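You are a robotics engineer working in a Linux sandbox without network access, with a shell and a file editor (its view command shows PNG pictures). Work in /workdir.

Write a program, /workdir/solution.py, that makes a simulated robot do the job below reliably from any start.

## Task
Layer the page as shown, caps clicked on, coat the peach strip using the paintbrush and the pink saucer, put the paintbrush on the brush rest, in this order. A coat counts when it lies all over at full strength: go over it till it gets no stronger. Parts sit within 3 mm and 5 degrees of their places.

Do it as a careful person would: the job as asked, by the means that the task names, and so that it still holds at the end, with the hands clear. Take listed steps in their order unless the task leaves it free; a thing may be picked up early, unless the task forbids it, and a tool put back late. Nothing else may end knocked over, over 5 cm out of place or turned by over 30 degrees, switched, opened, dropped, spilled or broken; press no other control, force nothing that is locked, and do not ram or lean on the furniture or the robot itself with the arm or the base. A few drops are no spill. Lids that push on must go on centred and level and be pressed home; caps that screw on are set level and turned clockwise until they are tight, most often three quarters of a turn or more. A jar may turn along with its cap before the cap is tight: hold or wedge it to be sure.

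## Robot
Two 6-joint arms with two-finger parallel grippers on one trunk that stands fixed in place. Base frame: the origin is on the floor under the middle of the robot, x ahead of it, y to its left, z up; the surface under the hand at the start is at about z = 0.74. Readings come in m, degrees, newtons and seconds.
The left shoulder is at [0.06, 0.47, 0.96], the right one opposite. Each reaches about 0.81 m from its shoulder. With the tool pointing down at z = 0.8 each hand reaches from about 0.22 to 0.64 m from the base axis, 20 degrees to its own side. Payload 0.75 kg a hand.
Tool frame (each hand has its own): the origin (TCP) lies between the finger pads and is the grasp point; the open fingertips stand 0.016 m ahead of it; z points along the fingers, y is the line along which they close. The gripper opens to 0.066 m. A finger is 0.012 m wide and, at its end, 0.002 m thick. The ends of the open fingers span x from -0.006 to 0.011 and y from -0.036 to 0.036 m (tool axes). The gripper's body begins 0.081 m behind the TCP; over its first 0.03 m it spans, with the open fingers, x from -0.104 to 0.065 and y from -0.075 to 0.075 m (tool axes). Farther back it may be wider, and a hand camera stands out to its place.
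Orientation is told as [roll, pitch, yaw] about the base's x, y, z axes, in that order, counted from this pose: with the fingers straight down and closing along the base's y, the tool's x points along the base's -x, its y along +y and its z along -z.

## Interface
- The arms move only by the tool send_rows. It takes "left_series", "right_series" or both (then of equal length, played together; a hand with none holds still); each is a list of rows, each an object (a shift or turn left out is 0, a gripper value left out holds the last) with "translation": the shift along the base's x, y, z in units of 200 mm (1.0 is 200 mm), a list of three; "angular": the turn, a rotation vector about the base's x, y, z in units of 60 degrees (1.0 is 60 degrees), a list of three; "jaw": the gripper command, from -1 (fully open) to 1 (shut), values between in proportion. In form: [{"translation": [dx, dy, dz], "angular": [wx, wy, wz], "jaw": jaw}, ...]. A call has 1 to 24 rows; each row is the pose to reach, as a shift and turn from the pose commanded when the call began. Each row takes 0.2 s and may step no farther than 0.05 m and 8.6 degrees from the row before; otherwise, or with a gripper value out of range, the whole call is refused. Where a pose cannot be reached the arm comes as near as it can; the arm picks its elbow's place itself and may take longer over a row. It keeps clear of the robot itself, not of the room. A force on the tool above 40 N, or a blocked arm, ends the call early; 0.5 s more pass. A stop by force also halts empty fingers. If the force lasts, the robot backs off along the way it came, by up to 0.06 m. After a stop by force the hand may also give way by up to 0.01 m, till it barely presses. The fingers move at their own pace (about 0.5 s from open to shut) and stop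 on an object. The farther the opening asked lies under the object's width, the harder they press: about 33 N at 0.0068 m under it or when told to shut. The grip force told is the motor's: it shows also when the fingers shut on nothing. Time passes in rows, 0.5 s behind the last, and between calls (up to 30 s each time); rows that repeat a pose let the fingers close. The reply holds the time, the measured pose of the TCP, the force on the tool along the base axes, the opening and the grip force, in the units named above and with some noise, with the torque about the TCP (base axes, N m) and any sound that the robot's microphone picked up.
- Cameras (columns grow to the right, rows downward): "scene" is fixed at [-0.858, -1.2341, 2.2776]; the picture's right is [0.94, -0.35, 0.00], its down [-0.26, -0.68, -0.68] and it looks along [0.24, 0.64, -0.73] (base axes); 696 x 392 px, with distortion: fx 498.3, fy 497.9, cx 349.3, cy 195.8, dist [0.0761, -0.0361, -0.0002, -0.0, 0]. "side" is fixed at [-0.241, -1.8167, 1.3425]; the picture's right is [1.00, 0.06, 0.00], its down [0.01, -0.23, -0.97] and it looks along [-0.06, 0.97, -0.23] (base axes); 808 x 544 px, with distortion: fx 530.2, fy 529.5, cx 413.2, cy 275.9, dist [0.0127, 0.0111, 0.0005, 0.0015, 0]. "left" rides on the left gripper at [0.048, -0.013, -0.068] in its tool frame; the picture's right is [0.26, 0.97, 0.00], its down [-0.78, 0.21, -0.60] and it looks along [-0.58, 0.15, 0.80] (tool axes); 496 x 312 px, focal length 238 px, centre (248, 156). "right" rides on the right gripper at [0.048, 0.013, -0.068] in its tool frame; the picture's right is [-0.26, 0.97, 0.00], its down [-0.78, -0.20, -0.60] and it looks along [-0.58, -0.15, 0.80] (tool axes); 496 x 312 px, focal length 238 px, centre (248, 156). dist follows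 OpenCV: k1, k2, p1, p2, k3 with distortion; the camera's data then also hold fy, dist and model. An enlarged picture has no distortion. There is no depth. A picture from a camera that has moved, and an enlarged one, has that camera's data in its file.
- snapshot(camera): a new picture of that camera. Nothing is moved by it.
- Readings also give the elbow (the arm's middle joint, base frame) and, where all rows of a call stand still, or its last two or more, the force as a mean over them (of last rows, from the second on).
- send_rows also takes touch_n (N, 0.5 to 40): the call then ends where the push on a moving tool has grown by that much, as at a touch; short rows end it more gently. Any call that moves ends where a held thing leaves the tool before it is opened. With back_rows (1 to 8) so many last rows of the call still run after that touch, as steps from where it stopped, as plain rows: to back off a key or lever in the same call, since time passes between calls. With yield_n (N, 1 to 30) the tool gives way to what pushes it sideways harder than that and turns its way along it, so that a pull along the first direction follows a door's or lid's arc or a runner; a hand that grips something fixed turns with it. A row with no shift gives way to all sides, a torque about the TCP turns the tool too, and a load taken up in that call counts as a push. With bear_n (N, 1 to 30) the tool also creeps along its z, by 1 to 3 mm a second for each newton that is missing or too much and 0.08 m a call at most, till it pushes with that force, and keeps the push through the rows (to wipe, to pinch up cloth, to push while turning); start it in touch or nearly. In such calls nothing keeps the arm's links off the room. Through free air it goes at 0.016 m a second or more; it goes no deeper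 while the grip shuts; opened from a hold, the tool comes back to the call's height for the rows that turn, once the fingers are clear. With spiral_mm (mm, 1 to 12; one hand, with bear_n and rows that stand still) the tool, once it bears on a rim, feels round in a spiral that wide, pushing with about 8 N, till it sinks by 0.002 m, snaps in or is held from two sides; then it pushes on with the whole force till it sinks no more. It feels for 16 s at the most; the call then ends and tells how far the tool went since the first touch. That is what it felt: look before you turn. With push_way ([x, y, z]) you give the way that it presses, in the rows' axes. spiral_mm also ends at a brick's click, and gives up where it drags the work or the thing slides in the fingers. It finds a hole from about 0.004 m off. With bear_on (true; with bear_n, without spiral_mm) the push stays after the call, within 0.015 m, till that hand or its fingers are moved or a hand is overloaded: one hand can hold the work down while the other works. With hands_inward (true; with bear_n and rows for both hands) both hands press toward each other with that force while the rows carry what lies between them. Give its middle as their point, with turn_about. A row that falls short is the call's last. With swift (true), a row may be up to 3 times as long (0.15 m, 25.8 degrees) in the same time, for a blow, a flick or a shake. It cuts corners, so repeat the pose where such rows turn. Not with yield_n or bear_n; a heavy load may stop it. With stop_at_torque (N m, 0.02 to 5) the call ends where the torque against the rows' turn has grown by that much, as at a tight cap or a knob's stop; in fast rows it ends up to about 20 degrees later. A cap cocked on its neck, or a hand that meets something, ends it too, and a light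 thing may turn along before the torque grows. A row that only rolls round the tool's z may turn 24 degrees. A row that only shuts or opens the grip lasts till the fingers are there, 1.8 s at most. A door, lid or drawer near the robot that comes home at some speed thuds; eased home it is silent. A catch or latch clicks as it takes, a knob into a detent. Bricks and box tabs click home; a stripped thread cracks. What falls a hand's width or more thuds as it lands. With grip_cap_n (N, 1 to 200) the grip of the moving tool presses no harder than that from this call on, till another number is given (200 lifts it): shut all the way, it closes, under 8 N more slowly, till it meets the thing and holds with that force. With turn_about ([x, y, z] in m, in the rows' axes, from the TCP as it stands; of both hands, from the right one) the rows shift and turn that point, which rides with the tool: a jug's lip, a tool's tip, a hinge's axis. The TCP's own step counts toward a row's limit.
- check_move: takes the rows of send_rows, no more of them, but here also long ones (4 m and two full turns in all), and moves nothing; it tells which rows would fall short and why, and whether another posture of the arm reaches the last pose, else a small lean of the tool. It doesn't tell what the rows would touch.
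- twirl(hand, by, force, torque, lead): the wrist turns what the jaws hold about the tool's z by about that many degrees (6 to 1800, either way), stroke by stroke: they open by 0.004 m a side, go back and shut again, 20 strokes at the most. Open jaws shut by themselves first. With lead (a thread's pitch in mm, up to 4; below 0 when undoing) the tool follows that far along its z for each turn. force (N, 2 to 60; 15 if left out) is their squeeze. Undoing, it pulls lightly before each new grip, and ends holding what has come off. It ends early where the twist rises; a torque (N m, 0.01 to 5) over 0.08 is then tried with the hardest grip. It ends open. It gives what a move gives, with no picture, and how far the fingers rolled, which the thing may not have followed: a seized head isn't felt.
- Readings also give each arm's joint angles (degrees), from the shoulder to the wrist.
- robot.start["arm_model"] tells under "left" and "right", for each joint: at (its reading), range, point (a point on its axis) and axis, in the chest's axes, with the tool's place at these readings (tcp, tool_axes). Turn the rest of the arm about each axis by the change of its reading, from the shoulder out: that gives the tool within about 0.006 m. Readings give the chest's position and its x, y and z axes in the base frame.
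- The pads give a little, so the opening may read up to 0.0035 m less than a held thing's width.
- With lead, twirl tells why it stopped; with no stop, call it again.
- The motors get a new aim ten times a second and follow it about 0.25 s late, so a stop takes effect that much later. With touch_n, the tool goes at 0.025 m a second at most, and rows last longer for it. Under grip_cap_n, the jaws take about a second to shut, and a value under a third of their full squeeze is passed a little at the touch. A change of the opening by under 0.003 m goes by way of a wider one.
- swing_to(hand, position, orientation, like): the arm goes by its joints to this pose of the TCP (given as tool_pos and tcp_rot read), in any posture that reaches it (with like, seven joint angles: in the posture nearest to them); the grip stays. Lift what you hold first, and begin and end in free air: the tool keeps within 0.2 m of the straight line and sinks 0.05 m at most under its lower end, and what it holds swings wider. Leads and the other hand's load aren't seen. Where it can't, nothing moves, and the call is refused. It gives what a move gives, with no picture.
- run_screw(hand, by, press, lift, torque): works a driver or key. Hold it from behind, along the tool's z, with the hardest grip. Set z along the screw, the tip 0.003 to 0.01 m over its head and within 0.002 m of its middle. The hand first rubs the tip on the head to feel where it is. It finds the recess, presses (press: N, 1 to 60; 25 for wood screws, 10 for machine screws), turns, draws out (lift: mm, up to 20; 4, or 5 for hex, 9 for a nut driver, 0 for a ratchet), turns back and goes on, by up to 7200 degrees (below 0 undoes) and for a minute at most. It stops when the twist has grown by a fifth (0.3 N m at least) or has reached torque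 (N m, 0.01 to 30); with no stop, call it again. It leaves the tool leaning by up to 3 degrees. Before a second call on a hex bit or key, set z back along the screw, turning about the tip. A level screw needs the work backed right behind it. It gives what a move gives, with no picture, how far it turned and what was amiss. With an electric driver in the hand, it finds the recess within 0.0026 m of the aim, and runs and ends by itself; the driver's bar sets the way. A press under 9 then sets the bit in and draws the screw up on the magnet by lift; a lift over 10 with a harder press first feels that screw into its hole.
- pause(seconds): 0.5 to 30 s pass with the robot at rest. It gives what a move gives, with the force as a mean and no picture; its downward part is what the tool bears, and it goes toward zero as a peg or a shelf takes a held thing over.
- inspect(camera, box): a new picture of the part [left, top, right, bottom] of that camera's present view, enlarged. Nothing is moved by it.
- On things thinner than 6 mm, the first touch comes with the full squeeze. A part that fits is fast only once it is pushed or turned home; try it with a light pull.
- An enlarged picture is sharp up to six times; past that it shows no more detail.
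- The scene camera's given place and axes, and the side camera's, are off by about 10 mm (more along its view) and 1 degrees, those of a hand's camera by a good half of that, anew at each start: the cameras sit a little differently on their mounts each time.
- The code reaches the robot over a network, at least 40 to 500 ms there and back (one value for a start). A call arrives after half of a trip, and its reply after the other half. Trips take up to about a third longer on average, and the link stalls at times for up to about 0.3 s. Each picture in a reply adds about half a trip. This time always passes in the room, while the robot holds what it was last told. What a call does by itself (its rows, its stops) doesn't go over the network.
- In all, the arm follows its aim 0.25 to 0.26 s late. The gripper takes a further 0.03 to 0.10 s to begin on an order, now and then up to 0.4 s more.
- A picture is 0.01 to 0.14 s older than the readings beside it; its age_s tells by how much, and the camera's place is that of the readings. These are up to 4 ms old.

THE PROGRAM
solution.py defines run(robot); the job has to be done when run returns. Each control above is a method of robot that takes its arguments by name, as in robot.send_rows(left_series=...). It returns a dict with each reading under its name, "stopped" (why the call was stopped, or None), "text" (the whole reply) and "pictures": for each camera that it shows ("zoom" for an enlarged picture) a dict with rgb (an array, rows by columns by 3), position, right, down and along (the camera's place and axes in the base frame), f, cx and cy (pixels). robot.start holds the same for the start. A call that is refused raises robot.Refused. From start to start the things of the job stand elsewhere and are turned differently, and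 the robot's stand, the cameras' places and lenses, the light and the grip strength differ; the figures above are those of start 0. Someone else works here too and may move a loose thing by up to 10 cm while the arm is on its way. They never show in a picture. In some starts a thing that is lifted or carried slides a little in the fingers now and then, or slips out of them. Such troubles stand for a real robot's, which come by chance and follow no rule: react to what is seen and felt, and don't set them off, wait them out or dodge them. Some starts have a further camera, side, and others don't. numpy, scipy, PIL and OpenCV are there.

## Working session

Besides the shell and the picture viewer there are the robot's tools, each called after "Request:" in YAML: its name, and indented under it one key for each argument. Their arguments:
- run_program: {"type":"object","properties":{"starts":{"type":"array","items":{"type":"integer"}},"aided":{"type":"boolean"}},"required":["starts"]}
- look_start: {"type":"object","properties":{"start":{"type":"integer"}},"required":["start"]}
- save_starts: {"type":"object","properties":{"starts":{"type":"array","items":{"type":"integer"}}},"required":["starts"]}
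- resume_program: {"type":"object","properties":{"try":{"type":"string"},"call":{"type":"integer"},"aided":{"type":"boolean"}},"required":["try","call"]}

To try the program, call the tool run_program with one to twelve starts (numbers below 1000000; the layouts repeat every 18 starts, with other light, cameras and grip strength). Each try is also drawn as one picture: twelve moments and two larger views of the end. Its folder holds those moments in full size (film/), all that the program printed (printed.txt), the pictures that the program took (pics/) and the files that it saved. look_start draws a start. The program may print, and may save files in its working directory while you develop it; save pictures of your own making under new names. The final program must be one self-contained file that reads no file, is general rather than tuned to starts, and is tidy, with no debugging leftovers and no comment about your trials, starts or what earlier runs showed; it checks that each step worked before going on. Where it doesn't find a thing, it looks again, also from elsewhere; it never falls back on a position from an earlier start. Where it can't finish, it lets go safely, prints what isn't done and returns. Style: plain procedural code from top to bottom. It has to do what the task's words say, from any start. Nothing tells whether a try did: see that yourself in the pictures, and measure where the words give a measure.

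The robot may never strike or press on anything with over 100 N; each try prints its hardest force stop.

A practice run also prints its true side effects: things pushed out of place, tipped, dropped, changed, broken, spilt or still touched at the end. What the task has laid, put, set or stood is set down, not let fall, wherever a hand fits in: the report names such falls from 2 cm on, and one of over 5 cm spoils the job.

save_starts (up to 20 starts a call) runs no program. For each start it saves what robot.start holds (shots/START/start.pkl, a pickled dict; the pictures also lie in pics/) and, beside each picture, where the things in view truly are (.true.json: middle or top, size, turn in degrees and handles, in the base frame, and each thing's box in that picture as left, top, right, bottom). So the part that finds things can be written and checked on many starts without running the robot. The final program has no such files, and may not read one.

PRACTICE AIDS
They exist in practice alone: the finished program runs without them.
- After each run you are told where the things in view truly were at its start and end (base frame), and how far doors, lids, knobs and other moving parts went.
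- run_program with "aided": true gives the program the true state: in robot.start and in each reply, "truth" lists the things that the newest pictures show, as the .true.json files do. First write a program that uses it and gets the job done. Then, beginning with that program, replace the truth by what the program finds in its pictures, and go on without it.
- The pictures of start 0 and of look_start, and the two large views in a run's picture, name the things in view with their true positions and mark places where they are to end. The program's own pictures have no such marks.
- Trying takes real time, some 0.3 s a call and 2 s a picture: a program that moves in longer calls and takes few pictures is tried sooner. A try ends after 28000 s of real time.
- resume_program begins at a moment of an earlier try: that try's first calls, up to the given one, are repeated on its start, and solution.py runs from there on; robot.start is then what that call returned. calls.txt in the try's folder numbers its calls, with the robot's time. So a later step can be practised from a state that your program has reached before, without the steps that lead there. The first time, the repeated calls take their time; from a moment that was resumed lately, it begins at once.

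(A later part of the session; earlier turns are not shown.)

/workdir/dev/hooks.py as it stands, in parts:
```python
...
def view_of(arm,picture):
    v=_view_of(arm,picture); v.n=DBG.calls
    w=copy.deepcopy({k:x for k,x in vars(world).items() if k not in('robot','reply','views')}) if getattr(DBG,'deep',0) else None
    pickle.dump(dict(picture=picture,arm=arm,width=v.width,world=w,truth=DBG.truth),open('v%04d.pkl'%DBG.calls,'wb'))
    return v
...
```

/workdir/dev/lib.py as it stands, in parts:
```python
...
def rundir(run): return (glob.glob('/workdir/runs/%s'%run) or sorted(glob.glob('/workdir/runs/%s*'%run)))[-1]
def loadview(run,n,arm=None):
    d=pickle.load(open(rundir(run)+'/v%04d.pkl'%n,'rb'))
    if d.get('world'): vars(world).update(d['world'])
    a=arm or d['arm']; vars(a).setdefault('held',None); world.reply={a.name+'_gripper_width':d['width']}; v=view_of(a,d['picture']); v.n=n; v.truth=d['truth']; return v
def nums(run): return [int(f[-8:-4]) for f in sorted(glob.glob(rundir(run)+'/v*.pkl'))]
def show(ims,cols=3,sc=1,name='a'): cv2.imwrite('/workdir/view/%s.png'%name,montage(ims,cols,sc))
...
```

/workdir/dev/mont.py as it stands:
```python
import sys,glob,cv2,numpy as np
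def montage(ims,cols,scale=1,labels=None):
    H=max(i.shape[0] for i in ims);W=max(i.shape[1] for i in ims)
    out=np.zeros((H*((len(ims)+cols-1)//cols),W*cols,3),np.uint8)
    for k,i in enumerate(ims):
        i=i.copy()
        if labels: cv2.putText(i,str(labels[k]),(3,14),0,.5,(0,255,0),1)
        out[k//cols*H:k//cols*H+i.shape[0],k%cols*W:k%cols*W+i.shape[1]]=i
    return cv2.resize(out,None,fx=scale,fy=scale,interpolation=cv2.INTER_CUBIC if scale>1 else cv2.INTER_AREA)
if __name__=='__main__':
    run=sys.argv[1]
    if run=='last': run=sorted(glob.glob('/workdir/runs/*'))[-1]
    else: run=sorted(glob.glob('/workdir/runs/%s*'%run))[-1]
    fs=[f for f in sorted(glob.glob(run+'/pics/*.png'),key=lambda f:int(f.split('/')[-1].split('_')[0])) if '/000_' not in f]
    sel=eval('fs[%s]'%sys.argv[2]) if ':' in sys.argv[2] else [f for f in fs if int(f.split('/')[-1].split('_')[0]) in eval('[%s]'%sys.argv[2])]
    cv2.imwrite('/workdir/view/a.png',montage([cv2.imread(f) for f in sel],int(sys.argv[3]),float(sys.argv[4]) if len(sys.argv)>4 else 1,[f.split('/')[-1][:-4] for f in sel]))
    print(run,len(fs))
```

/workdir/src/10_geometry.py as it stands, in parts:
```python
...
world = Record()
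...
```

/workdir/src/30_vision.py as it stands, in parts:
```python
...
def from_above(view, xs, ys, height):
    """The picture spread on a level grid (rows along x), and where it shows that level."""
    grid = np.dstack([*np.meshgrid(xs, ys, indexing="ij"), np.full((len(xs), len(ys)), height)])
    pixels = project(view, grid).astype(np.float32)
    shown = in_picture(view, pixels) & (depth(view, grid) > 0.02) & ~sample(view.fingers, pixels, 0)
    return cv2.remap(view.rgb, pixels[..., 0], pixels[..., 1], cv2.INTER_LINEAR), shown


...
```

View /workdir/start0/pics/000_scene.png

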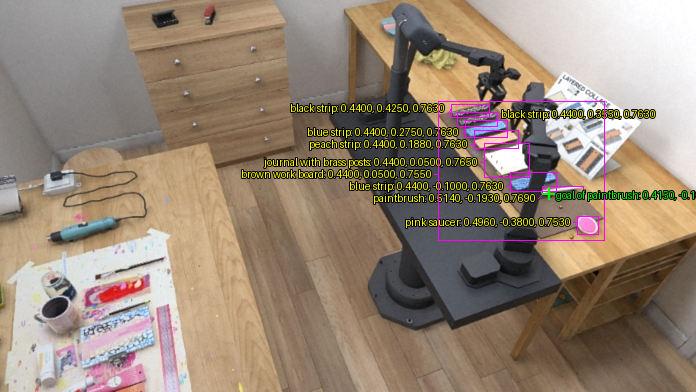

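```bash
cd /workdir; cat dev/ptools.py dev/x14.py dev/x16.py dev/t20.py dev/tour.py dev/lay.py; cat shots/0/pics/000_scene.true.json | head -c 3500; ls shots/0 shots/0/pics
```

```text
def brush_at(tip,yaw,slope,roll=0): return pose(tip,rz(yaw*DEG)@ry(slope*DEG)@rx(roll*DEG))@pose([-.118,0,0])
def tr(tag,cam,J=(.44,.05,.74)):
    r=world.robot.snapshot(camera=cam); T={t['name']:t for t in r.get('truth',[])}
    if 'paintbrush' in T and 'paintbrush bristles' in T:
        b,h=T['paintbrush'],T['paintbrush bristles']; c=np.array(b['centre'])-J; p=np.array(h['pivot'])-J
        W=where(world.right); Ti=inverse(W)
        print('   T',tag,'pivot',(p*1e3).round(),'bend',h['now'],'in tool: c',(carry(Ti,c)*1e3).round(),'p',(carry(Ti,p)*1e3).round(),'ax',(np.array(h['axis'])@W[:3,:3]).round(2),'w',opening(world.right))
        x=(p-c)/norm(p-c); y=np.array(h['axis'],float); y-=x*(x@y); y/=norm(y); y*=np.sign(y@W[:3,1])
        return inverse(pose(p-x*.096,np.array([x,y,np.cross(x,y)]).T))@W
    else: print('   T',tag,'unseen')
XS,YS=np.arange(-.099,.1,.002),np.arange(-.027,.028,.002)
def pink(arm):
    v=look(arm,[0,0,.033],.26); top,shown=from_above(v,XS,YS,.033); return top
def tint(top): return np.log((top[...,2]+1)/(top[...,1]+1))
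def brush_at(tip,yaw,slope,roll=0): return pose(tip,rz(yaw*DEG)@ry(slope*DEG)@rx(roll*DEG))@pose([-.118,0,0])
def tr(tag,cam,J=(.44,.05,.74)):
    r=world.robot.snapshot(camera=cam); T={t['name']:t for t in r.get('truth',[])}
    if 'paintbrush' in T and 'paintbrush bristles' in T:
        b,h=T['paintbrush'],T['paintbrush bristles']; c=np.array(b['centre'])-J; p=np.array(h['pivot'])-J
        W=where(world.right); Ti=inverse(W)
        print('   T',tag,'pivot',(p*1e3).round(),'bend',h['now'],'in tool: c',(carry(Ti,c)*1e3).round(),'p',(carry(Ti,p)*1e3).round(),'ax',(np.array(h['axis'])@W[:3,:3]).round(2),'w',opening(world.right))
        x=(p-c)/norm(p-c); y=np.array(h['axis'],float); y-=x*(x@y); y/=norm(y); y*=np.sign(y@W[:3,1])
        return inverse(pose(p-x*.096,np.array([x,y,np.cross(x,y)]).T))@W
    else: print('   T',tag,'unseen')
XS,YS=np.arange(-.099,.1,.002),np.arange(-.027,.028,.002)
def pink(arm):
    v=look(arm,[0,0,.033],.26); top,shown=from_above(v,XS,YS,.033); return top
def tint(top): return np.log((top[...,2]+1)/(top[...,1]+1))
def run(robot):
    restore(robot,'023',115); DBG.calls=142; L,R=world.left,world.right; arm=R; arm.jaw=.03; swing(arm,told_joints(arm))
    B2=pose([-.024,-.235,.030]); G=hand_pose([-.015,0,.009],0,45*DEG)
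    travel(arm,shifted(B2@G,.03*UP)); move(arm,shifted(B2@G,.004*UP),step=.015); settle(arm,B2@G); set_jaw(arm,0,200)
    move(arm,shifted(B2@G,.08*UP)); G=tr('lifted','right')
    travel(L,hand_pose([.0,.19,.17],-90*DEG,-5*DEG)); v=look(L); sight(v); t0=pink(L); print('rgb',t0[20:80,4:-4].mean((0,1)))
    S=np.array([.056,-.43,0]); world.G=G; world.t0=t0; ckpt()
    def dip():
        travel(arm,brush_at(S+[0,0,.04],20,55)@G,.2); move(arm,brush_at(S+[0,0,.013],20,55)@G,step=.01); tr('dip','right'); world.reply=world.robot.pause(seconds=1)
        move(arm,brush_at(S+[0,0,.08],20,55)@G)
    dip()
    for k in range(6):
        T=brush_at([.03,0,.028],45,35)@G
        travel(arm,shifted(T,.02*UP),.2 if k==0 else .1); move(arm,T,step=.01); 
        if k<2: print('slack',slack(arm,T)); tr('touch','left')
        T=brush_at([-.06,0,.028],45,35)@G; move(arm,T,step=.01)
        if k<2: tr('end','left')
        move(arm,shifted(T,.03*UP),shifted(T,[0,-.1,.05])); t=tint(pink(L))-tint(t0)
        print(k,'across',(t[30:60].mean(0)[::2]*100).round().astype(int),'along',(t[:,11:17].mean(1)[::5]*100).round().astype(int))
    ckpt()
def brush_at(tip,yaw,slope,roll=0): return pose(tip,rz(yaw*DEG)@ry(slope*DEG)@rx(roll*DEG))@pose([-.118,0,0])
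def tr(tag,cam,J=(.44,.05,.74)):
    r=world.robot.snapshot(camera=cam); T={t['name']:t for t in r.get('truth',[])}
    if 'paintbrush' in T and 'paintbrush bristles' in T:
        b,h=T['paintbrush'],T['paintbrush bristles']; c=np.array(b['centre'])-J; p=np.array(h['pivot'])-J
        W=where(world.right); Ti=inverse(W)
        print('   T',tag,'pivot',(p*1e3).round(),'bend',h['now'],'in tool: c',(carry(Ti,c)*1e3).round(),'p',(carry(Ti,p)*1e3).round(),'ax',(np.array(h['axis'])@W[:3,:3]).round(2),'w',opening(world.right))
        x=(p-c)/norm(p-c); y=np.array(h['axis'],float); y-=x*(x@y); y/=norm(y); y*=np.sign(y@W[:3,1])
        return inverse(pose(p-x*.096,np.array([x,y,np.cross(x,y)]).T))@W
    else: print('   T',tag,'unseen')
XS,YS=np.arange(-.099,.1,.002),np.arange(-.027,.028,.002)
def pink(arm):
    v=look(arm,[0,0,.033],.26); top,shown=from_above(v,XS,YS,.033); return top
def tint(top): return np.log((top[...,2]+1)/(top[...,1]+1))
def run(robot):
    restore(robot,'034',241); L,R=world.left,world.right; arm=R; G=world.G
    S=np.array([.056,-.43,0])
    travel(L,hand_pose([.0,.19,.17],-90*DEG,-5*DEG)); v=look(L); sight(v)
    def dip():
        travel(arm,brush_at(S+[0,0,.04],20,55)@G,.2); move(arm,brush_at(S+[0,0,.013],20,55)@G,step=.01); tr('dip','right'); world.reply=world.robot.pause(seconds=1)
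        move(arm,brush_at(S+[0,0,.08],20,55)@G)
    for k,y in enumerate((0,0,0,0,0,0)):
        if k in (2,4): dip()
        T=brush_at([.06,y,.026],45,35)@G
        travel(arm,shifted(T,.02*UP),.2 if k%2==0 else .1); move(arm,T,step=.01)
        if k%2==0: tr('a','left')
        T=brush_at([0,y,.026],45,35)@G; move(arm,T,step=.01)
        if k%2==0: tr('b','left')
        T=brush_at([-.062,y,.026],45,35)@G; move(arm,T,step=.01)
        if k%2==0: tr('c','left')
        move(arm,shifted(T,.03*UP),shifted(T,[0,-.1,.05])); pink(L)
    ckpt()
from tour import *
A=pickle.load(open('truth18.pkl','rb'))
def tb(k):
    T,J=A[k]; d={t['name']:t for t in T}; b=d['paintbrush']; h=d['paintbrush bristles']
    c=b['p']; p=np.array(h['pivot'])-J; x=(p-c)/norm(p-c); y=np.array(h['axis'],float); y-=x*(x@y); y/=norm(y)
    if np.cross(x,y)[2]<0: y=-y
    return pose(c,np.array([x,y,np.cross(x,y)]).T)
def ts(k): return [t for t in A[k][0] if t['name']=='pink saucer'][0]
if __name__=='__main__':
  for k in range(18):
    V=tour(k); lay_out_board(); B=tb(k); t0=time.time()
    P=likely_poses(V[:9],'handle',.19,.012,.024)
    print(k,'%.2f'%(time.time()-t0),'B',[(round(norm(p[:2,3]-B[:2,3])*1e3),round(wrap(heading(p)-heading(B),np.pi)/DEG)) for p in P],
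     'S',[round(norm(p[:2,3]-ts(k)['p'][:2])*1e3) for p in likely_poses(V[:9],'paint',.056,.056,.018,2)],
     *[[(int(p[0,3]*1e3),int(p[1,3]*1e3),round(heading(p)/DEG)) for p in likely_poses(V,kind,.2,STRIP_WIDTH[kind],.025,2)] for kind in STRIP_WIDTH])
from lib import *
def tour(k):
    run=('036_start%d' if k<9 else '037_start%d')%(k+18)
    w=pickle.load(open(rundir(run)+'/ckpt47.pkl','rb')); vars(world).update(w); rep=world.reply
    V=[]
    for n in world.tour:
        d=pickle.load(open(rundir(run)+'/v%04d.pkl'%n,'rb')); V.append(loadview(run,n,getattr(world,d['arm'].name)))
    world.reply=rep
    return V
if __name__=='__main__':
    V=tour(int(sys.argv[1])); show([draw(v,[]) for v in V[:9]],3,1); show([draw(v,[]) for v in V[9:]],3,1,'b')
import json,glob,numpy as np
def layout(k):
    T={}
    for s in [d for d in glob.glob('/workdir/shots/*') if int(d.split('/')[-1])%18==k]:
        for f in glob.glob(s+'/pics/*.true.json'):
            d=json.load(open(f))
            for t in (d if isinstance(d,list) else d['things']):
                c=t.get('centre') or t.get('top')
                if not any(n==t['name'] and np.linalg.norm(np.array(p)-c)<.004 for n,p in T): T[(t['name'],tuple(c))]=t
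    return list(T.values())
if __name__=='__main__':
  for k in range(18):
    L=layout(k); J=np.array([t['centre'] for t in L if 'journal' in t['name']][0]); J[2]=.74
    f=lambda t:'(%d,%d,%d)'%tuple(((np.array(t['centre'])-J)*1e3).round())
    g=lambda n:[t for t in L if t['name']==n]
    print(k,J[:2],'caps',' '.join(f(t)+('t%d'%t['tilt'] if t['tilt']>3 else '') for t in g('post cap')),'| brush',' '.join(f(t)+'y%d t%d'%(t['yaw'],t['tilt']) for t in g('paintbrush')),'| sau',' '.join(f(t)+'t%d'%t['tilt'] for t in g('pink saucer')),'| leaf',' '.join(f(t)+'y%d t%d %s'%(t['yaw'],t['tilt'],t['size']) for t in g('leaflet')), set(t['name'] for t in L)-{'post cap','paintbrush','pink saucer','leaflet','blue strip','black strip','peach strip','brush rest','paintbrush bristles','journal with brass posts','brown work board'} or '')
{"time_s": 0.0, "things": [{"name": "blue strip", "centre": [0.44, 0.275, 0.763], "size": [0.056, 0.2, 0.004], "yaw": -90.0, "tilt": 0, "foot_top_z": [0.761, 0.765], "box": [465, 120, 507, 137]}, {"name": "blue strip", "centre": [0.44, -0.1, 0.763], "size": [0.056, 0.2, 0.004], "yaw": -90.0, "tilt": 0, "foot_top_z": [0.761, 0.765], "box": [510, 172, 556, 191]}, {"name": "black strip", "centre": [0.44, 0.355, 0.763], "size": [0.036, 0.2, 0.004], "yaw": -90.0, "tilt": 0, "foot_top_z": [0.761, 0.765], "box": [457, 112, 497, 126]}, {"name": "black strip", "centre": [0.44, 0.425, 0.763], "size": [0.036, 0.2, 0.004], "yaw": -90.0, "tilt": 0, "foot_top_z": [0.761, 0.765], "box": [451, 104, 489, 117]}, {"name": "peach strip", "centre": [0.44, 0.188, 0.763], "size": [0.058, 0.2, 0.004], "yaw": -90.0, "tilt": 0, "foot_top_z": [0.761, 0.765], "box": [474, 130, 518, 148]}, {"name": "post cap", "centre": [0.461, -0.264, 0.755], "size": [0.014, 0.014, 0.012], "yaw":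 53.0, "tilt": 0, "foot_top_z": [0.749, 0.761]}, {"name": "post cap", "centre": [0.576, -0.062, 0.755], "size": [0.014, 0.014, 0.012], "yaw": -141.0, "tilt": 0, "foot_top_z": [0.749, 0.761]}, {"name": "post cap", "centre": [0.283, 0.088, 0.747], "size": [0.014, 0.014, 0.012], "yaw": 86.0, "tilt": 89, "foot_top_z": [0.739, 0.755]}, {"name": "post cap", "centre": [0.49, -0.226, 0.755], "size": [0.014, 0.014, 0.012], "yaw": -106.0, "tilt": 0, "foot_top_z": [0.749, 0.761]}, {"name": "post cap", "centre": [0.407, -0.405, 0.746], "size": [0.014, 0.014, 0.012], "yaw": 103.0, "tilt": 0, "foot_top_z": [0.74, 0.752]}, {"name": "paintbrush", "centre": [0.514, -0.193, 0.769], "size": [0.192, 0.021, 0.013], "yaw": 171.0, "tilt": 3, "foot_top_z": [0.757, 0.78], "box": [542, 186, 583, 194]}, {"name": "pink saucer", "centre": [0.496, -0.38, 0.753], "size": [0.08, 0.08, 0.013], "yaw": 12.0, "tilt": 14, "foot_top_z": [0.736, 0.771], "box": [577, 216, 598, 234]}, {"name": "brush rest", "top": [0.415, -0.185, 0.765], "size": [0.04, 0.2], "yaw": 90.0}, {"name": "paintbrush bristles", "centre": [0.41, -0.177, 0.773], "moves": "turns", "axis": [-0.15, -0.99, 0.01], "pivot": [0.419, -0.178, 0.773], "now": 0.1, "shut_open": [-45.0, 45.0]}, {"name": "journal with brass posts", "centre": [0.44, 0.05, 0.765], "size": [0.146, 0.21, 0.032], "yaw": -90.0, "tilt": 0, "foot_top_z": [0.749, 0.781], "box": [484, 143, 529, 177]}, {"name": "brown work board", "centre": [0.44, 0.05, 0.755], "size": [0.84, 0.3, 0.03], "yaw": -90.0, "tilt": 0, "foot_top_z": [0.74, 0.77], "box": [438, 101, 604, 240]}]}shots/0:
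pics
start.pkl

shots/0/pics:
000_left.json
000_left.png
000_left.true.json
000_right.json
000_right.png
000_right.true.json
000_scene.json
000_scene.png
000_scene.true.json
000_side.json
000_side.png
000_side.true.json
```

```bash
cd /workdir; grep -v sight runs/039_start0/printed.txt | head -230 | cut -c1-170
```

```text
[2] STEP survey [] t=1
[28] FIND brush True [  75 -243   29] 171 4
[28] FIND saucer True [  55 -429   14] 0 8
CKPT  48
[48] STEP clear_brush [] t=86
[48] TAKE right brush [  75 -243   29] tilt 3 yaw 171 pitch 2 w 0.03 score 8.45
[52]   locate see_before_gripping brush [ 2.8  0.3  0.6 -0.2  1.4 -0.1] 96 0.85  True
[54]   settle 1.8 mm 1
[58]   settle 2.7 mm 3
[59]   held 0.011 [-4.3  0.3  0.6  0.2  1.4  0.1]
[61]   settle 0.9 mm 0
  [62] let go [  76.3 -500.7   17.5] F [1.6, 0.0, 0.4] None w 0.011 33.4
[66]   locate see_again brush [-4.6  0.8 -0.7 -0.1 -2.   0.6] 103 0.90  True
CKPT  66
[66] STEP lay_layer [0] t=124
[66] TAKE right blue [   0 -150   21] tilt 0 yaw 0 pitch 10 w 0.066 score 6.40
[68]   locate see_before_gripping blue [ 0.4 -0.2 -0.3 -0.4 -0.3  0. ] 125 0.97 (np.int64(11), np.int64(15)) True
[69]   settle 2.0 mm 0
[70]   settle 0.8 mm 0
[71]   held 0.0555 [-0.9 -0.2  0.   0.4 -0.3 -0.1]
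[73]   locate <genexpr> blue [ 0.2 -0.5 -0.2 -0.  -0.2 -0.5] 115 0.94 (np.int64(11), np.int64(17)) True
[73]   locate <genexpr> blue [ 0.2 -0.6 -0.2 -0.1 -0.2 -0.5] 115 0.94 (np.int64(11), np.int64(17)) True
[75]   settle 0.7 mm 2
[79]   locate <genexpr> blue [ 0.1 -0.  -0.   0.   0.   0. ] 116 0.94 (np.int64(12), np.int64(19)) True
[79]   locate <genexpr> blue [ 0.  -0.  -0.  -0.1  0.   0. ] 115 0.94 (np.int64(11), np.int64(17)) True
[82]   settle 0.7 mm 3
  [83] let go [-61.  -39.6  42.4] F [-1.0, -2.1, 0.4] None w 0.0555 8.8
[86]   locate move_strip blue [ 1.3  0.5 -0.8 -0.  -0.4  0.2] 123 0.96 (np.int64(11), np.int64(15)) True
[86] TAKE left blue [  0 225  21] tilt 0 yaw 0 pitch 10 w 0.066 score 6.33
[89]   locate see_before_gripping blue [-0.2 -0.3 -0.1  0.1 -0.2 -0.1] 133 0.98 (np.int64(13), np.int64(16)) True
[90]   settle 0.6 mm 0
[92]   settle 0.5 mm 1
[93]   held 0.0555 [-1.  -0.2 -0.1 -0.1 -0.2  0.1]
[95]   locate <genexpr> blue [-0.5  0.  -0.5 -0.1  0.2  0. ] 127 0.96 (np.int64(15), np.int64(19)) True
[95]   locate <genexpr> blue [-0.4  0.1 -0.3 -1.1  0.2  0. ] 127 0.97 (np.int64(17), np.int64(20)) True
[99]   settle 0.2 mm 4
  [100] let go [-61.3  39.7  39.8] F [-0.9, 1.5, -0.6] None w 0.0555 9.2
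[103]   locate move_strip blue [ 0.2  0.  -0.4 -0.6 -0.3 -0. ] 132 0.99 (np.int64(15), np.int64(16)) True
CKPT  103
[103] STEP lay_layer [1] t=183
[103] TAKE left black [  0 305  21] tilt 0 yaw 0 pitch 10 w 0.049999999999999996 score 6.09
[105]   locate see_before_gripping black [-0.1 -0.1 -0.4 -0.5 -0.1 -0.1] 117 0.89 (np.int64(6), np.int64(10)) True
[106]   settle 0.8 mm 0
[108]   settle 0.5 mm 1
[109]   held 0.0355 [-0.1  0.1  1.2  0.5 -0.1 -0. ]
[111]   locate <genexpr> black [ 0.3  0.2  0.5 -0.  -0.2  0.1] 104 0.88 (np.int64(8), np.int64(15)) True
[111]   locate <genexpr> black [ 2.1  0.2  0.6 -0.8 -0.2  0.1] 100 0.89 (np.int64(9), np.int64(11)) True
[113]   settle 0.6 mm 2
  [114] let go [-62.3  39.3  43.6] F [-1.1, 0.6, -0.1] None w 0.0355 9.5
[117]   locate move_strip black [ 0.3 -0.2 -0.4 -0.5 -0.3  0. ] 124 0.95 (np.int64(7), np.int64(11)) True
[117] TAKE left black [  0 375  21] tilt 0 yaw 0 pitch 0 w 0.049999999999999996 score 5.85
[119]   locate see_before_gripping black [ 0.1  0.4 -0.8 -0.4 -0.2 -0.1] 135 0.85 (np.int64(19), np.int64(26)) True
[120]   settle 0.7 mm 0
[121]   settle 0.3 mm 0
[122]   held 0.0355 [ 0.2  0.6  1.5  0.4 -0.2  0.1]
[124]   locate <genexpr> black [-0.1 -0.4 -0.4 -0.   0.2 -0.3] 118 0.97 (np.int64(2), np.int64(2)) True
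[124]   locate <genexpr> black [-0.1 -0.4 -0.4 -0.1  0.2 -0.3] 117 0.96 (np.int64(2), np.int64(2)) True
[127]   settle 0.5 mm 3
  [128] let go [-60.1 -41.4  42.3] F [-1.8, 3.1, -0.6] None w 0.0355 8.1
[131]   locate move_strip black [ 2.1 -0.7 -0.8 -0.2 -0.1 -0. ] 129 0.91 (np.int64(6), np.int64(11)) True
CKPT  131
[131] STEP lay_layer [2] t=230
[131] TAKE left peach [  0 138  21] tilt 0 yaw 0 pitch 10 w 0.066 score 6.37
[133]   locate see_before_gripping peach [-0.4 -0.6  0.2 -0.1 -0.2 -0.1] 137 1.00 (np.int64(16), np.int64(16)) True
[134]   settle 0.2 mm 0
[135]   settle 0.9 mm 0
[136]   held 0.0575 [ 0.1 -0.5  0.9  0.1 -0.2  0. ]
[138]   locate <genexpr> peach [-0.   0.3  0.6 -0.1 -0.3  0.2] 109 0.82 (np.int64(23), np.int64(24)) True
[138]   locate <genexpr> peach [-0.   0.3  0.6 -0.2 -0.3  0.2] 110 0.83 (np.int64(23), np.int64(24)) True
[145]   settle 0.8 mm 7
  [146] let go [-62.5  -0.   46.9] F [-1.4, 2.4, -0.1] None w 0.0575 8.8
[149]   locate move_strip peach [-0.5  0.3  0.1 -0.2 -0.3 -0. ] 124 0.91 (np.int64(17), np.int64(17)) True
CKPT  149
[149] STEP cap_post [array([86, 40, 29])] t=254
[153] check [ 136 -112   15] -> [(array([ 135, -112,   15]), 2, -1)]
[157] check [  50 -276   15] -> [(array([  50, -276,   15]), 2, 76)]
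[160] check [  21 -314   15] -> [(array([  21, -315,   15]), 2, 78)]
[163] check [ -33 -455    6] -> [(array([ -33, -456,    6]), 1, 42)]
[166] check [ 129 -245   15] -> [(array([ 129, -246,   16]), 1, -71)]
[170] check [243   5 131] -> [(array([230,  25, 133]), 91, 170)]
[173] check [239 100 125] -> [(array([220, 119, 138]), 90, 168)]
[176] check [-157   37    6] -> [(array([-157,   37,    6]), 90, 179)]
[179] check [237  24 122] -> []
[179] TAKE right cap [ 135 -112   15] tilt 1 yaw 38 pitch 26 w 0.03 score -1.21
[183]   locate see_before_gripping cap [ 1.6 -0.4 -0.9 -0.  -0.  -0. ] 48 0.72  True
[184]   settle 0.5 mm 0
[185]   settle 0.4 mm 0
[186]   held 0.0125 [-0.5 -1.3  1.4  0.  -0.  -0. ]
[188]   settle 0.6 mm 1
  [189] let go [-133.8 -119.    31.6] F [-0.1, 0.1, 0.6] None w 0.0125 32.8
[194] check [-131 -119   17] -> [(array([-132, -119,   15]), 1, 132)]
[194] TAKE left cap [-132 -119   15] tilt 1 yaw -64 pitch 19 w 0.03 score 3.34
[199]   locate see_before_gripping cap [-0.4 -1.  -1.  -0.   0.   0. ] 57 0.88  True
[200]   settle 1.1 mm 0
[201]   settle 0.5 mm 0
[202]   held 0.0125 [-1.  -0.8  0.3  0.  -0.  -0. ]
[205]   locate <genexpr> cap [ 0.7 -0.8  0.4 -0.1 -0.3  0. ] 35 0.92  True
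[205]   locate <genexpr> cap [ 0.8 -0.8  0.4  0.2  0.1  0.1] 35 0.90  True
[205]   locate seat_cap post [-0.5  0.7 -0.1  0.   0.  -0. ] 23 0.88  True
[208]   settle 0.6 mm 3
[210]   press 12 from 5.8 to [ 0.  -0.3 -1.2] [3.15, -2.92, 12.56] []
  [211] heard: snap
[211]   press 20 from -1.2 to [ 0.1 -0.3 -1.6] [7.07, -5.85, 20.48] ['snap']
  [211] let go [84.5 41.4 48.4] F [6.9, -5.6, 21.7] [7.07, -5.85, 20.48] w 0.0123 33.0
CKPT  213
[213] STEP cap_post [array([ 86, -40,  29])] t=381
[213] TAKE right cap [ 129 -246   16] tilt 1 yaw -1 pitch 26 w 0.03 score 2.87
[217]   locate see_before_gripping cap [ 0.6 -1.  -0.7 -0.   0.   0. ] 54 0.81  True
[218]   settle 0.7 mm 0
[220]   settle 0.6 mm 1
[221]   held 0.0125 [-0.2 -0.9  1.8  0.   0.  -0. ]
[224]   locate <genexpr> cap [ 1.1 -0.3 -0.4 -0.2  0.4 -0. ] 34 0.94  True
[224]   locate <genexpr> cap [ 1.2 -0.4 -0.6 -0.3  0.3 -0. ] 34 0.94  True
[224]   locate seat_cap post [-0.1 -0.6 -0.2 -0.  -0.   0. ] 21 0.78  True
[228]   settle 0.7 mm 4
[233]   locate <genexpr> cap [ 0.1 -0.1 -0.1 -0.  -0.2 -0. ] 31 0.86  True
[233]   locate <genexpr> cap [ 0.2 -0.1 -0.2  0.3 -0.6 -0.1] 31 0.86  True
[233]   locate seat_cap post [-0.2 -0.7 -0.2 -0.  -0.   0. ] 19 0.68  True
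[240]   settle 0.9 mm 7
[245]   locate <genexpr> cap [-0.   0.   0.   0.  -0.3  0. ] 35 0.97  True
[245]   locate <genexpr> cap [ 0.   0.  -0.  -0.  -0.5  0. ] 35 0.97  True
[245]   locate seat_cap post [-0.  -0.7 -0.2 -0.   0.   0. ] 22 0.81  True
[252]   settle 1.7 mm 7
  [254] heard: snap
[254]   press 12 from 4.9 to [-1.1 -0.2 -0.9] [6.28, 6.52, 11.45] ['snap']
  [254] let go [ 85.  -43.7  48.3] F [6.5, 5.8, 12.9] [6.28, 6.52, 11.45] w 0.0125 32.5
CKPT  256
[256] STEP cap_post [array([-86,  40,  29])] t=441
[256] TAKE right cap [  50 -276   15] tilt 1 yaw 59 pitch 20 w 0.03 score 3.08
[259]   locate see_before_gripping cap [ 0.  -0.2 -0.6  0.   0.   0. ] 61 0.91  True
[260]   settle 0.9 mm 0
[261]   settle 0.4 mm 0
[262]   held 0.0125 [ 0.3 -0.1  0.7 -0.  -0.  -0. ]
[265]   locate <genexpr> cap [ 0.3  0.1 -0.4  0.8 -0.6 -0. ] 32 0.82  True
[265]   locate <genexpr> cap [ 0.3  0.2 -0.6  3.2 -1.8 -0.1] 32 0.82  True
[265]   locate seat_cap post [-0.1 -0.4 -0.2  0.   0.   0. ] 21 0.78  True
[272]   settle 0.9 mm 7
  [274] heard: snap
[274]   press 12 from 5.0 to [-0.2 -0.2 -1.8] [1.6, 4.74, 14.05] ['snap']
  [274] let go [-86.4  38.8  47.8] F [1.9, 4.1, 15.4] [1.6, 4.74, 14.05] w 0.0125 32.8
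CKPT  276
[276] STEP cap_post [array([-86, -40,  29])] t=470
[276] TAKE right cap [  21 -315   15] tilt 1 yaw 27 pitch 10 w 0.03 score 3.52
[279]   locate see_before_gripping cap [ 0.1 -0.1 -0.4  0.  -0.   0. ] 55 0.86  True
[280]   settle 1.2 mm 0
[281]   settle 1.2 mm 0
[282]   held 0.0125 [-0.8 -0.2  2.1 -0.  -0.   0. ]
[285]   locate <genexpr> cap [ 1.1  0.5 -0.5  0.9 -1.5 -0. ] 32 0.94  True
[285]   locate <genexpr> cap [ 0.5  0.3  0.2  4.3 -4.9  0. ] 36 1.00  True
[285]   locate seat_cap post [-0.3 -1.2 -0.2  0.  -0.   0. ] 18 0.72  True
[292]   settle 0.9 mm 7
  [294] heard: snap
[294]   press 12 from 4.4 to [ 0.1 -0.6 -1.3] [4.49, 6.8, 12.94] ['snap']
  [294] let go [-85.6 -38.5  45.2] F [5.1, 7.2, 13.0] [4.49, 6.8, 12.94] w 0.0125 32.7
CKPT  296
[296] STEP cap_post [array([86,  0, 33])] t=499
[296] TAKE right cap [ -33 -456    6] tilt 0 yaw -49 pitch 34 w 0.03 score 2.50
[300]   locate see_before_gripping cap [ 0.5 -1.  -1.4  0.  -0.  -0. ] 65 0.97  True
[302]   settle 0.9 mm 1
[306]   settle 1.3 mm 3
[307]   held 0.0125 [ 0.1 -0.3  1.9 -0.   0.   0. ]
[310]   locate <genexpr> cap [ 0.2 -0.5  1.6 -0.8 -0.6 -0. ] 28 0.85  True
[310]   locate <genexpr> cap [ 0.4 -0.9  1.3 -1.7 -0.8 -0.1] 29 0.85  True
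[310]   locate seat_cap post [-0.4 -1.3 -0.3  0.   0.   0. ] 23 0.79  True
[315]   settle 0.4 mm 5
[320]   locate <genexpr> cap [ 0.3 -0.6 -0.5  0.3  0.3 -0. ] 29 0.88  True
[320]   locate <genexpr> cap [-7.6 11.7 10.6 -7.7 -8.4  0.2] 23 0.68  True
[320]   locate seat_cap post [-0.4 -1.2 -0.3  0.   0.   0. ] 22 0.76  True
[327]   settle 1.2 mm 7
[329]   press 12 from 6.2 to [ 0.5 -0.1 -1.6] [8.76, 9.68, 11.06] []
[330]   press 20 from -1.6 to [ 0.8 -0.2 -2.1] [8.81, 9.73, 20.82] []
[334]   locate <genexpr> cap [ 0.3 -0.3  0.1 -1.  -1.  -0. ] 32 0.94  True
[334]   locate <genexpr> cap [-3.   4.9  4.7 -5.1 -5.3 -0. ] 23 0.70  True
[334]   locate seat_cap post [-0.5 -1.5 -0.3  0.   0.   0. ] 22 0.76  True
[337]   settle 0.6 mm 3
[342]   locate <genexpr> cap [ 0.  -0.   0.1 -0.4 -0.3 -0. ] 27 0.79  True
[342]   locate <genexpr> cap [ 0.1 -0.2 -0.1 -0.8 -0.8  0. ] 29 0.85  True
[342]   locate seat_cap post [-0.6 -1.5 -0.4  0.   0.   0. ] 20 0.71  True
[345]   settle 0.7 mm 3
[350]   locate <genexpr> cap [-0.   0.  -0.  -0.1 -0.1 -0. ] 30 0.88  True
[350]   locate <genexpr> cap [ 0.  -0.1 -0.1 -0.2 -0.4 -0.1] 31 0.91  True
[350]   locate seat_cap post [-0.4 -1.5 -0.3  0.   0.   0. ] 21 0.72  True
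[357]   settle 3.1 mm 7
[362]   locate <genexpr> cap [ 0.2 -0.2 -0.2 -0.1 -0.1 -0. ] 30 0.88  True
[362]   locate <genexpr> cap [ 0.3 -0.4 -0.4 -0.  -0.8 -0.2] 28 0.82  True
[362]   locate seat_cap post [-0.3 -1.2 -0.2  0.   0.   0. ] 20 0.71  True
[367]   settle 0.4 mm 5
[369] SETBACK a cap doesn't click on its post
[371]   settle 1.3 mm 1
  [372] let go [ -37.8 -451.5   21.8] F [-1.1, -0.4, -0.6] None w 0.0125 33.5
[383] check [ -35 -455    6] -> [(array([ -35, -456,    6]), 1, 46)]
[383] TAKE right cap [ -35 -456    6] tilt 1 yaw -34 pitch 34 w 0.03 score 2.51
[386]   locate see_before_gripping cap [ 0.6 -1.1 -1.6  0.  -0.  -0. ] 62 0.93  True
[387]   settle 1.5 mm 0
[391]   settle 0.7 mm 3
[392]   held 0.0125 [-0.2 -0.6  2.1 -0.   0.   0. ]
[395]   locate <genexpr> cap [ 0.4 -0.3  2.5 -1.3 -1.9 -0. ] 27 0.84  True
[395]   locate <genexpr> cap [ 0.8 -0.7  2.2 -2.5 -3.4  0.1] 27 0.84  True
[395]   locate seat_cap post [-0.4 -1.3 -0.3  0.   0.   0. ] 21 0.72  True
[397]   settle 0.4 mm 2
  [399] heard: snap
[399]   press 12 from 5.8 to [0.5 0.  0. ] [1.64, 1.73, 14.84] ['snap']
  [399] let go [83.4 -4.4 50.9] F [-0.2, 1.0, 14.6] [1.64, 1.73, 14.84] w 0.0125 32.7
CKPT  401
[401] STEP cap_post [array([-86,   0,  33])] t=655
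[401] TAKE left cap [-157   37    6] tilt 89 yaw -1 pitch 48 w 0.03 score 2.26
[406]   locate see_before_gripping cap [ 0.2 -0.   0.1  0.9  0.  -0. ] 34 0.71  True
[414]   settle 8.3 mm 7
[418]   settle 10.4 mm 3
  [419] let go [-162.7   37.7   38.5] F [1.8, 1.5, 1.9] [1.31, 1.19, 1.81] w 0.0 23.6
[421] SETBACK the fingers missed the cap
[430] check [-156   37    6] -> [(array([-156,   37,    6]), 89, 179)]
[430] TAKE left cap [-156   37    6] tilt 89 yaw -1 pitch 48 w 0.023 score 1.91
[433]   locate see_before_gripping cap [ 0.1 -0.   0.5  0.7  0.  -0. ] 13 1.00  False
[433] SETBACK the cap has moved
[442] check [-156   37    6] -> [(array([-156,   38,    6]), 90, 179)]
[442] TAKE left cap [-156   38    6] tilt 89 yaw 0 pitch 48 w 0.03 score 1.57
[445]   locate see_before_gripping cap [ 0.1 -0.   0.5  2.9  0.  -0. ] 17 0.89  True
[453]   settle 27.9 mm 7
[457]   settle 33.1 mm 3
  [458] let go [-171.1   32.    84.9] F [0.3, 0.8, 1.0] [0.26, 0.69, 0.75] w 0.0 25.9
[460] SETBACK the fingers missed the cap
[469] check [-156   38    6] -> [(array([-156,   38,    7]), 90, 179)]
[469] TAKE left cap [-156   38    7] tilt 89 yaw -1 pitch 48 w 0.03 score 1.57
[473]   locate see_before_gripping cap [ 0.2 -0.  -0.2 -0.9 -0.   0. ] 32 0.67  True
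[488]   settle 145.2 mm 13
[494]   settle 32.8 mm 3
  [495] let go [-165.8   44.3   84.2] F [0.1, 0.0, 1.4] [-0.11, -0.92, 0.79] w 0.0 26.1
[497] SETBACK the fingers missed the cap
[506] check [-156   38    6] -> [(array([-156,   38,    7]), 89, 179)]
```

```bash
cd /workdir; for r in 033 034 035; do echo == $r; ls runs/${r}_start0 | head -60 | tr '\n' ' '; echo; cat runs/${r}_start0/printed.txt | cut -c1-230; done; cd dev; python3 lay.py
```

```text
== 033
calls.txt ckpt154.pkl ckpt193.pkl film film.png pics printed.txt solution.py v0153.pkl v0154.pkl v0166.pkl v0173.pkl v0178.pkl v0183.pkl v0188.pkl v0193.pkl 
   T lifted pivot [  72. -236.  111.] bend 0.1 in tool: c [-4.  0. 17.] p [-73.  -0.  83.] ax [-0.34  0.88 -0.34] w 0.0085
  [153] sight left True [-1.3  1.8 -0.9] [0.31 0.26 0.06] left [-1.4  1.6 -0.8] [0.25 0.26 0.06]
rgb [253.5706 241.8574 211.928 ]
CKPT  154
   T dip pivot [  44. -433.   31.] bend -30.6 in tool: c [-3.  1. 16.] p [-72.   1.  84.] ax [-0.33  0.88 -0.35] w 0.0085
slack 0.3855210517360885
   T touch pivot [ 17. -13.  42.] bend -10.5 in tool: c [-3. -1. 16.] p [-73.  -0.  83.] ax [-0.33  0.88 -0.35] w 0.0085
   T end pivot [-72. -13.  41.] bend -14.5 in tool: c [-3. -0. 16.] p [-73.  -1.  83.] ax [-0.33  0.88 -0.35] w 0.0085
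0 across [-4  2  2 -3 -1 -2 -1 -1 -2 -2  1  1  2 -4] along [-5 -3 -4  3  1  3  2  0  1 -2 -4 -2  2  2  0 -4 -5 -5 -3 -2]
slack 0.3855210517360885
   T touch pivot [ 16. -11.  42.] bend -11.1 in tool: c [-3.  0. 16.] p [-73.  -0.  83.] ax [-0.34  0.88 -0.35] w 0.0085
   T end pivot [-73. -12.  40.] bend -17.1 in tool: c [-4. -0. 16.] p [-73.  -0.  82.] ax [-0.33  0.88 -0.34] w 0.0085
1 across [-3  8  7  1  2  2  3  3  0  1  4  5  7 -3] along [-6 -7 -5  3  1  3  2  0  3  4  2  3  5  4  1 -4 -6 -5 -4 -2]
2 across [-2 12 11  3  5  4  5  5  2  3  7  8 10 -3] along [-5 -3 -4  4  2  4  3  1  5  7  5  7  7  5  2 -4 -5 -5 -3 -2]
3 across [-2 13 12  2  3  1  3  4  2  4  8  9 12 -3] along [-6 -8 -4  4  2  4  4  2  7  6  3  2  1 -1 -3 -5 -5 -5 -4 -2]
4 across [-3 13 11  0  0 -1  1  1  1  3  7  9 12 -3] along [-6 -5 -4  4  2  2  0 -2  1  4  3  2  1  0 -3 -5 -5 -5 -3 -2]
5 across [-3 13 11  1  0 -1  1  1  1  3  7  9 13 -3] along [-6 -7 -4  4  2  2 -1 -3  1  4  3  2  1 -1 -3 -5 -6 -5 -4 -2]
CKPT  193
== 034
calls.txt ckpt241.pkl film film.png pics printed.txt solution.py v0195.pkl v0203.pkl v0208.pkl v0216.pkl v0221.pkl v0229.pkl v0234.pkl v0237.pkl v0239.pkl v0240.pkl 
slack 0.3966578268971783
slack 0.315605165003804
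slack 0.3966578268971783
slack 0.315605165003804
slack 0.3966578268971783
slack 0.315605165003804
   T end pivot [ -76. -101.   92.] bend 0.1 in tool: c [-3. -0. 16.] p [-73.  -0.  82.] ax [-0.33  0.88 -0.35] w 0.0085
  [239] sight left True [-0.2 -1.  -0.5] [-0.21 -0.03 -0.04] left [-0.3 -0.8 -0.3] [-0.2   0.   -0.04]
CKPT  241
== 035
calls.txt ckpt298.pkl film film.png pics printed.txt solution.py v0243.pkl v0252.pkl v0258.pkl v0272.pkl v0278.pkl v0292.pkl v0298.pkl 
  [243] sight left True [-1.2  1.9 -0.6] [ 0.3   0.28 -0.02] left [-1.4  1.7 -0.6] [ 0.25  0.27 -0.01]
   T a pivot [ 46. -13.  42.] bend -11.5 in tool: c [-3. -0. 16.] p [-72.  -0.  82.] ax [-0.33  0.87 -0.35] w 0.0085
   T b pivot [-14. -11.  36.] bend -29.2 in tool: c [-3.  0. 16.] p [-73.   0.  82.] ax [-0.33  0.87 -0.35] w 0.0085
   T c pivot [-74. -12.  40.] bend -15.0 in tool: c [-4. -0. 16.] p [-74.  -0.  82.] ax [-0.33  0.87 -0.35] w 0.0085
   T dip pivot [  45. -431.   32.] bend -29.5 in tool: c [-2.  1. 17.] p [-73.   1.  82.] ax [-0.33  0.87 -0.36] w 0.0085
   T a pivot [ 48. -10.  42.] bend -10.1 in tool: c [-3. -1. 16.] p [-74.   0.  82.] ax [-0.32  0.88 -0.35] w 0.0085
   T b pivot [-12. -11.  39.] bend -18.1 in tool: c [-3. -0. 16.] p [-74.   0.  82.] ax [-0.33  0.87 -0.35] w 0.0085
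   T c pivot [-73. -12.  40.] bend -15.8 in tool: c [-3. -1. 16.] p [-74.  -1.  81.] ax [-0.32  0.87 -0.36] w 0.0085
   T dip pivot [  45. -434.   32.] bend -27.2 in tool: c [-2.  1. 16.] p [-73.   1.  82.] ax [-0.33  0.88 -0.35] w 0.0085
   T a pivot [ 48. -10.  42.] bend -8.7 in tool: c [-3. -0. 16.] p [-74.  -1.  82.] ax [-0.33  0.87 -0.36] w 0.0085
   T b pivot [-11. -13.  39.] bend -18.6 in tool: c [-3. -1. 16.] p [-74.  -0.  81.] ax [-0.32  0.88 -0.35] w 0.0085
   T c pivot [-75. -10.  41.] bend -13.0 in tool: c [-3.  0. 15.] p [-74.  -0.  81.] ax [-0.33  0.87 -0.35] w 0.0085
CKPT  298
0 [0.44 0.05] caps (21,-314,15) (136,-112,15) (129,-246,15) (50,-276,15) (-33,-455,6) (-157,38,7)t89 | brush (74,-242,29)y171 t3 | sau (56,-430,13)t14 | leaf  
1 [0.49 0.  ] caps (96,-211,15) (-101,-484,6) (-6,-98,15) (-168,-239,6) (99,-256,15) (-157,-177,7)t87 | brush (-23,-235,30)y0 t1 | sau (85,-388,15)t0 | leaf  
2 [0.49 0.  ] caps (-143,3,15) (-127,-404,15) (16,-407,15) (149,-155,15) (-168,-111,6) (-48,-213,15) | brush (-89,-204,24)y-145 t9 | sau (126,-378,15)t0 | leaf  
3 [0.54 0.05] caps (-124,-190,15) (5,-207,15) (-180,-338,6) (81,-272,15) | brush (-23,-237,16)y-36 t1 | sau (125,-349,15)t0 | leaf  
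4 [ 0.54 -0.05] caps (-138,-291,15) (68,-214,15) (-186,-20,6) (31,-203,15) (-97,-96,15) (-133,-329,15) | brush (-23,-235,30)y0 t1 | sau (142,-328,15)t0 | leaf  
5 [0.49 0.1 ] caps (-140,-251,15) (-31,-258,15) (-145,-377,15) (145,-216,15) (-14,-100,15) | brush (83,-245,16)y-141 t1 | sau (32,-435,12)t12 | leaf  
6 [0.49 0.  ] caps (-165,-12,6) (-139,-262,15) (-8,-477,6) (-129,-354,15) (-21,-222,15) (-114,-481,6) | brush (-41,-259,21)y94 t6 | sau (106,-290,15)t0 | leaf  
7 [0.44 0.  ] caps (-158,-367,6) (-170,-86,6) (-5,-280,15) (61,-371,15) (-182,-231,6) | brush (67,-237,28)y-178 t3 | sau (96,-257,15)t0 | leaf  
8 [0.44 0.05] caps (-98,-210,15) (169,-159,6)t180 (10,-97,15) (171,-336,6)t180 (60,-485,6) (2,-477,6) | brush (69,-227,24)y2 t8 | sau (83,-364,15)t0 | leaf  
9 [0.44 0.1 ] caps (143,-192,15) (-138,-52,15) (-124,-466,6) (-182,-405,6) (-9,-281,15) (88,-242,15) | brush (40,-197,28)y-91 t9 | sau (103,-358,15)t0 | leaf  
10 [0.49 0.1 ] caps (115,-296,15) (-183,-386,6) (-64,-268,15) (-127,-83,15) (67,-99,15) (-168,-282,6)t180 | brush (-23,-235,30)y0 t1 | sau (-49,-510,6)t0 | leaf  
11 [0.49 0.05] caps (-133,-473,6) (-78,-267,15) (-143,-102,15) (65,-100,15) (18,-471,6) (-72,-99,15) | brush (-23,-235,30)y0 t1 | sau (-24,-367,15)t0 | leaf  
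12 [0.49 0.  ] caps (-36,-234,15) (-69,-501,6) (-86,-207,15) (54,-367,15) (140,-235,15) (-11,-390,15) | brush (-113,-250,21)y50 t14 | sau (135,-353,15)t0 | leaf  
13 [0.54 0.15] caps (-176,-141,6) (-115,-412,15) (-178,-35,6) (-109,-256,15) (21,-275,15) | brush (-58,-210,28)y-38 t8 | sau (33,-352,15)t0 | leaf  
14 [0.44 0.15] caps (-184,-345,6) (-50,-411,15) (-131,-412,15) (-126,-206,15) (-141,-353,15) (144,-135,15) | brush (-23,-235,30)y0 t1 | sau (68,-389,15)t0 | leaf  
15 [ 0.44 -0.05] caps (-181,-335,6) (141,-134,15) (-128,-177,15) (-106,-479,6) (-143,-230,15) (144,-103,15) | brush (37,-204,27)y-88 t8 | sau (94,-376,15)t0 | leaf  
16 [0.49 0.05] caps (-147,-415,15) (135,-244,15) (98,-352,15) (-145,-374,15) (66,-358,15) (0,-328,15) | brush (84,-242,21)y125 t9 | sau (10,-441,12)t10 | leaf  
17 [ 0.44 -0.05] caps (-175,-193,6) (-170,-109,6) (-117,-474,6) (115,-436,6) (-77,-480,6) | brush (-126,-266,16)y102 t1 | sau (68,-362,15)t0 | leaf  
```

```bash
cd /workdir/dev; cat > t26.py <<'EOF'
from lib import *
XS,YS=np.arange(-.104,.1041,.0005),np.arange(-.034,.0341,.0005)
ims=[]
for run,ns in (('033',[154,166,173,178,183,188,193]),('034',[203,208,216,221,229,234,240]),('035',[252,258,272,278,292,298])):
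    for n in ns:
        d=pickle.load(open(rundir(run)+'/v%04d.pkl'%n,'rb'))
        a=d['arm']; vars(a).setdefault('held',None); world.reply={a.name+'_gripper_width':d['width']}
        v=view_of(a,d['picture']); top,shown=from_above(v,XS,YS,.033)
        im=np.ascontiguousarray(top.transpose(1,0,2)[...,::-1].clip(0,255).astype(np.uint8)); cv2.putText(im,str(n),(3,14),0,.5,(0,255,255),1); ims.append(im)
        print(n,v.rgb.shape,top[150:250,50:86].mean((0,1)).round(), top[150:250,25:35].mean((0,1)).round())
show(ims,4)
EOF
python3 t26.py
```

```text
154 (312, 496, 3) [254. 244. 215.] [253. 238. 206.]
166 (312, 496, 3) [254. 214. 185.] [253. 205. 178.]
173 (312, 496, 3) [231. 181. 163.] [229. 170. 158.]
178 (312, 496, 3) [244. 187. 172.] [238. 170. 165.]
183 (312, 496, 3) [203. 154. 140.] [161. 110. 107.]
188 (312, 496, 3) [201. 152. 136.] [147. 100.  95.]
193 (312, 496, 3) [195. 148. 132.] [143.  97.  93.]
203 (312, 496, 3) [213. 162. 145.] [157. 106. 102.]
208 (312, 496, 3) [191. 145. 130.] [140.  94.  91.]
216 (312, 496, 3) [185. 140. 125.] [136.  92.  88.]
221 (312, 496, 3) [190. 145. 129.] [140.  95.  91.]
229 (312, 496, 3) [200. 152. 136.] [147.  99.  96.]
234 (312, 496, 3) [211. 160. 144.] [155. 105. 101.]
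240 (312, 496, 3) [174. 131. 116.] [134.  91.  88.]
252 (312, 496, 3) [194. 148. 131.] [155. 107. 102.]
258 (312, 496, 3) [195. 149. 132.] [158. 109. 104.]
272 (312, 496, 3) [211. 161. 143.] [171. 118. 113.]
278 (312, 496, 3) [193. 148. 131.] [156. 108. 103.]
292 (312, 496, 3) [209. 159. 141.] [168. 117. 112.]
298 (312, 496, 3) [196. 150. 133.] [159. 110. 105.]
```

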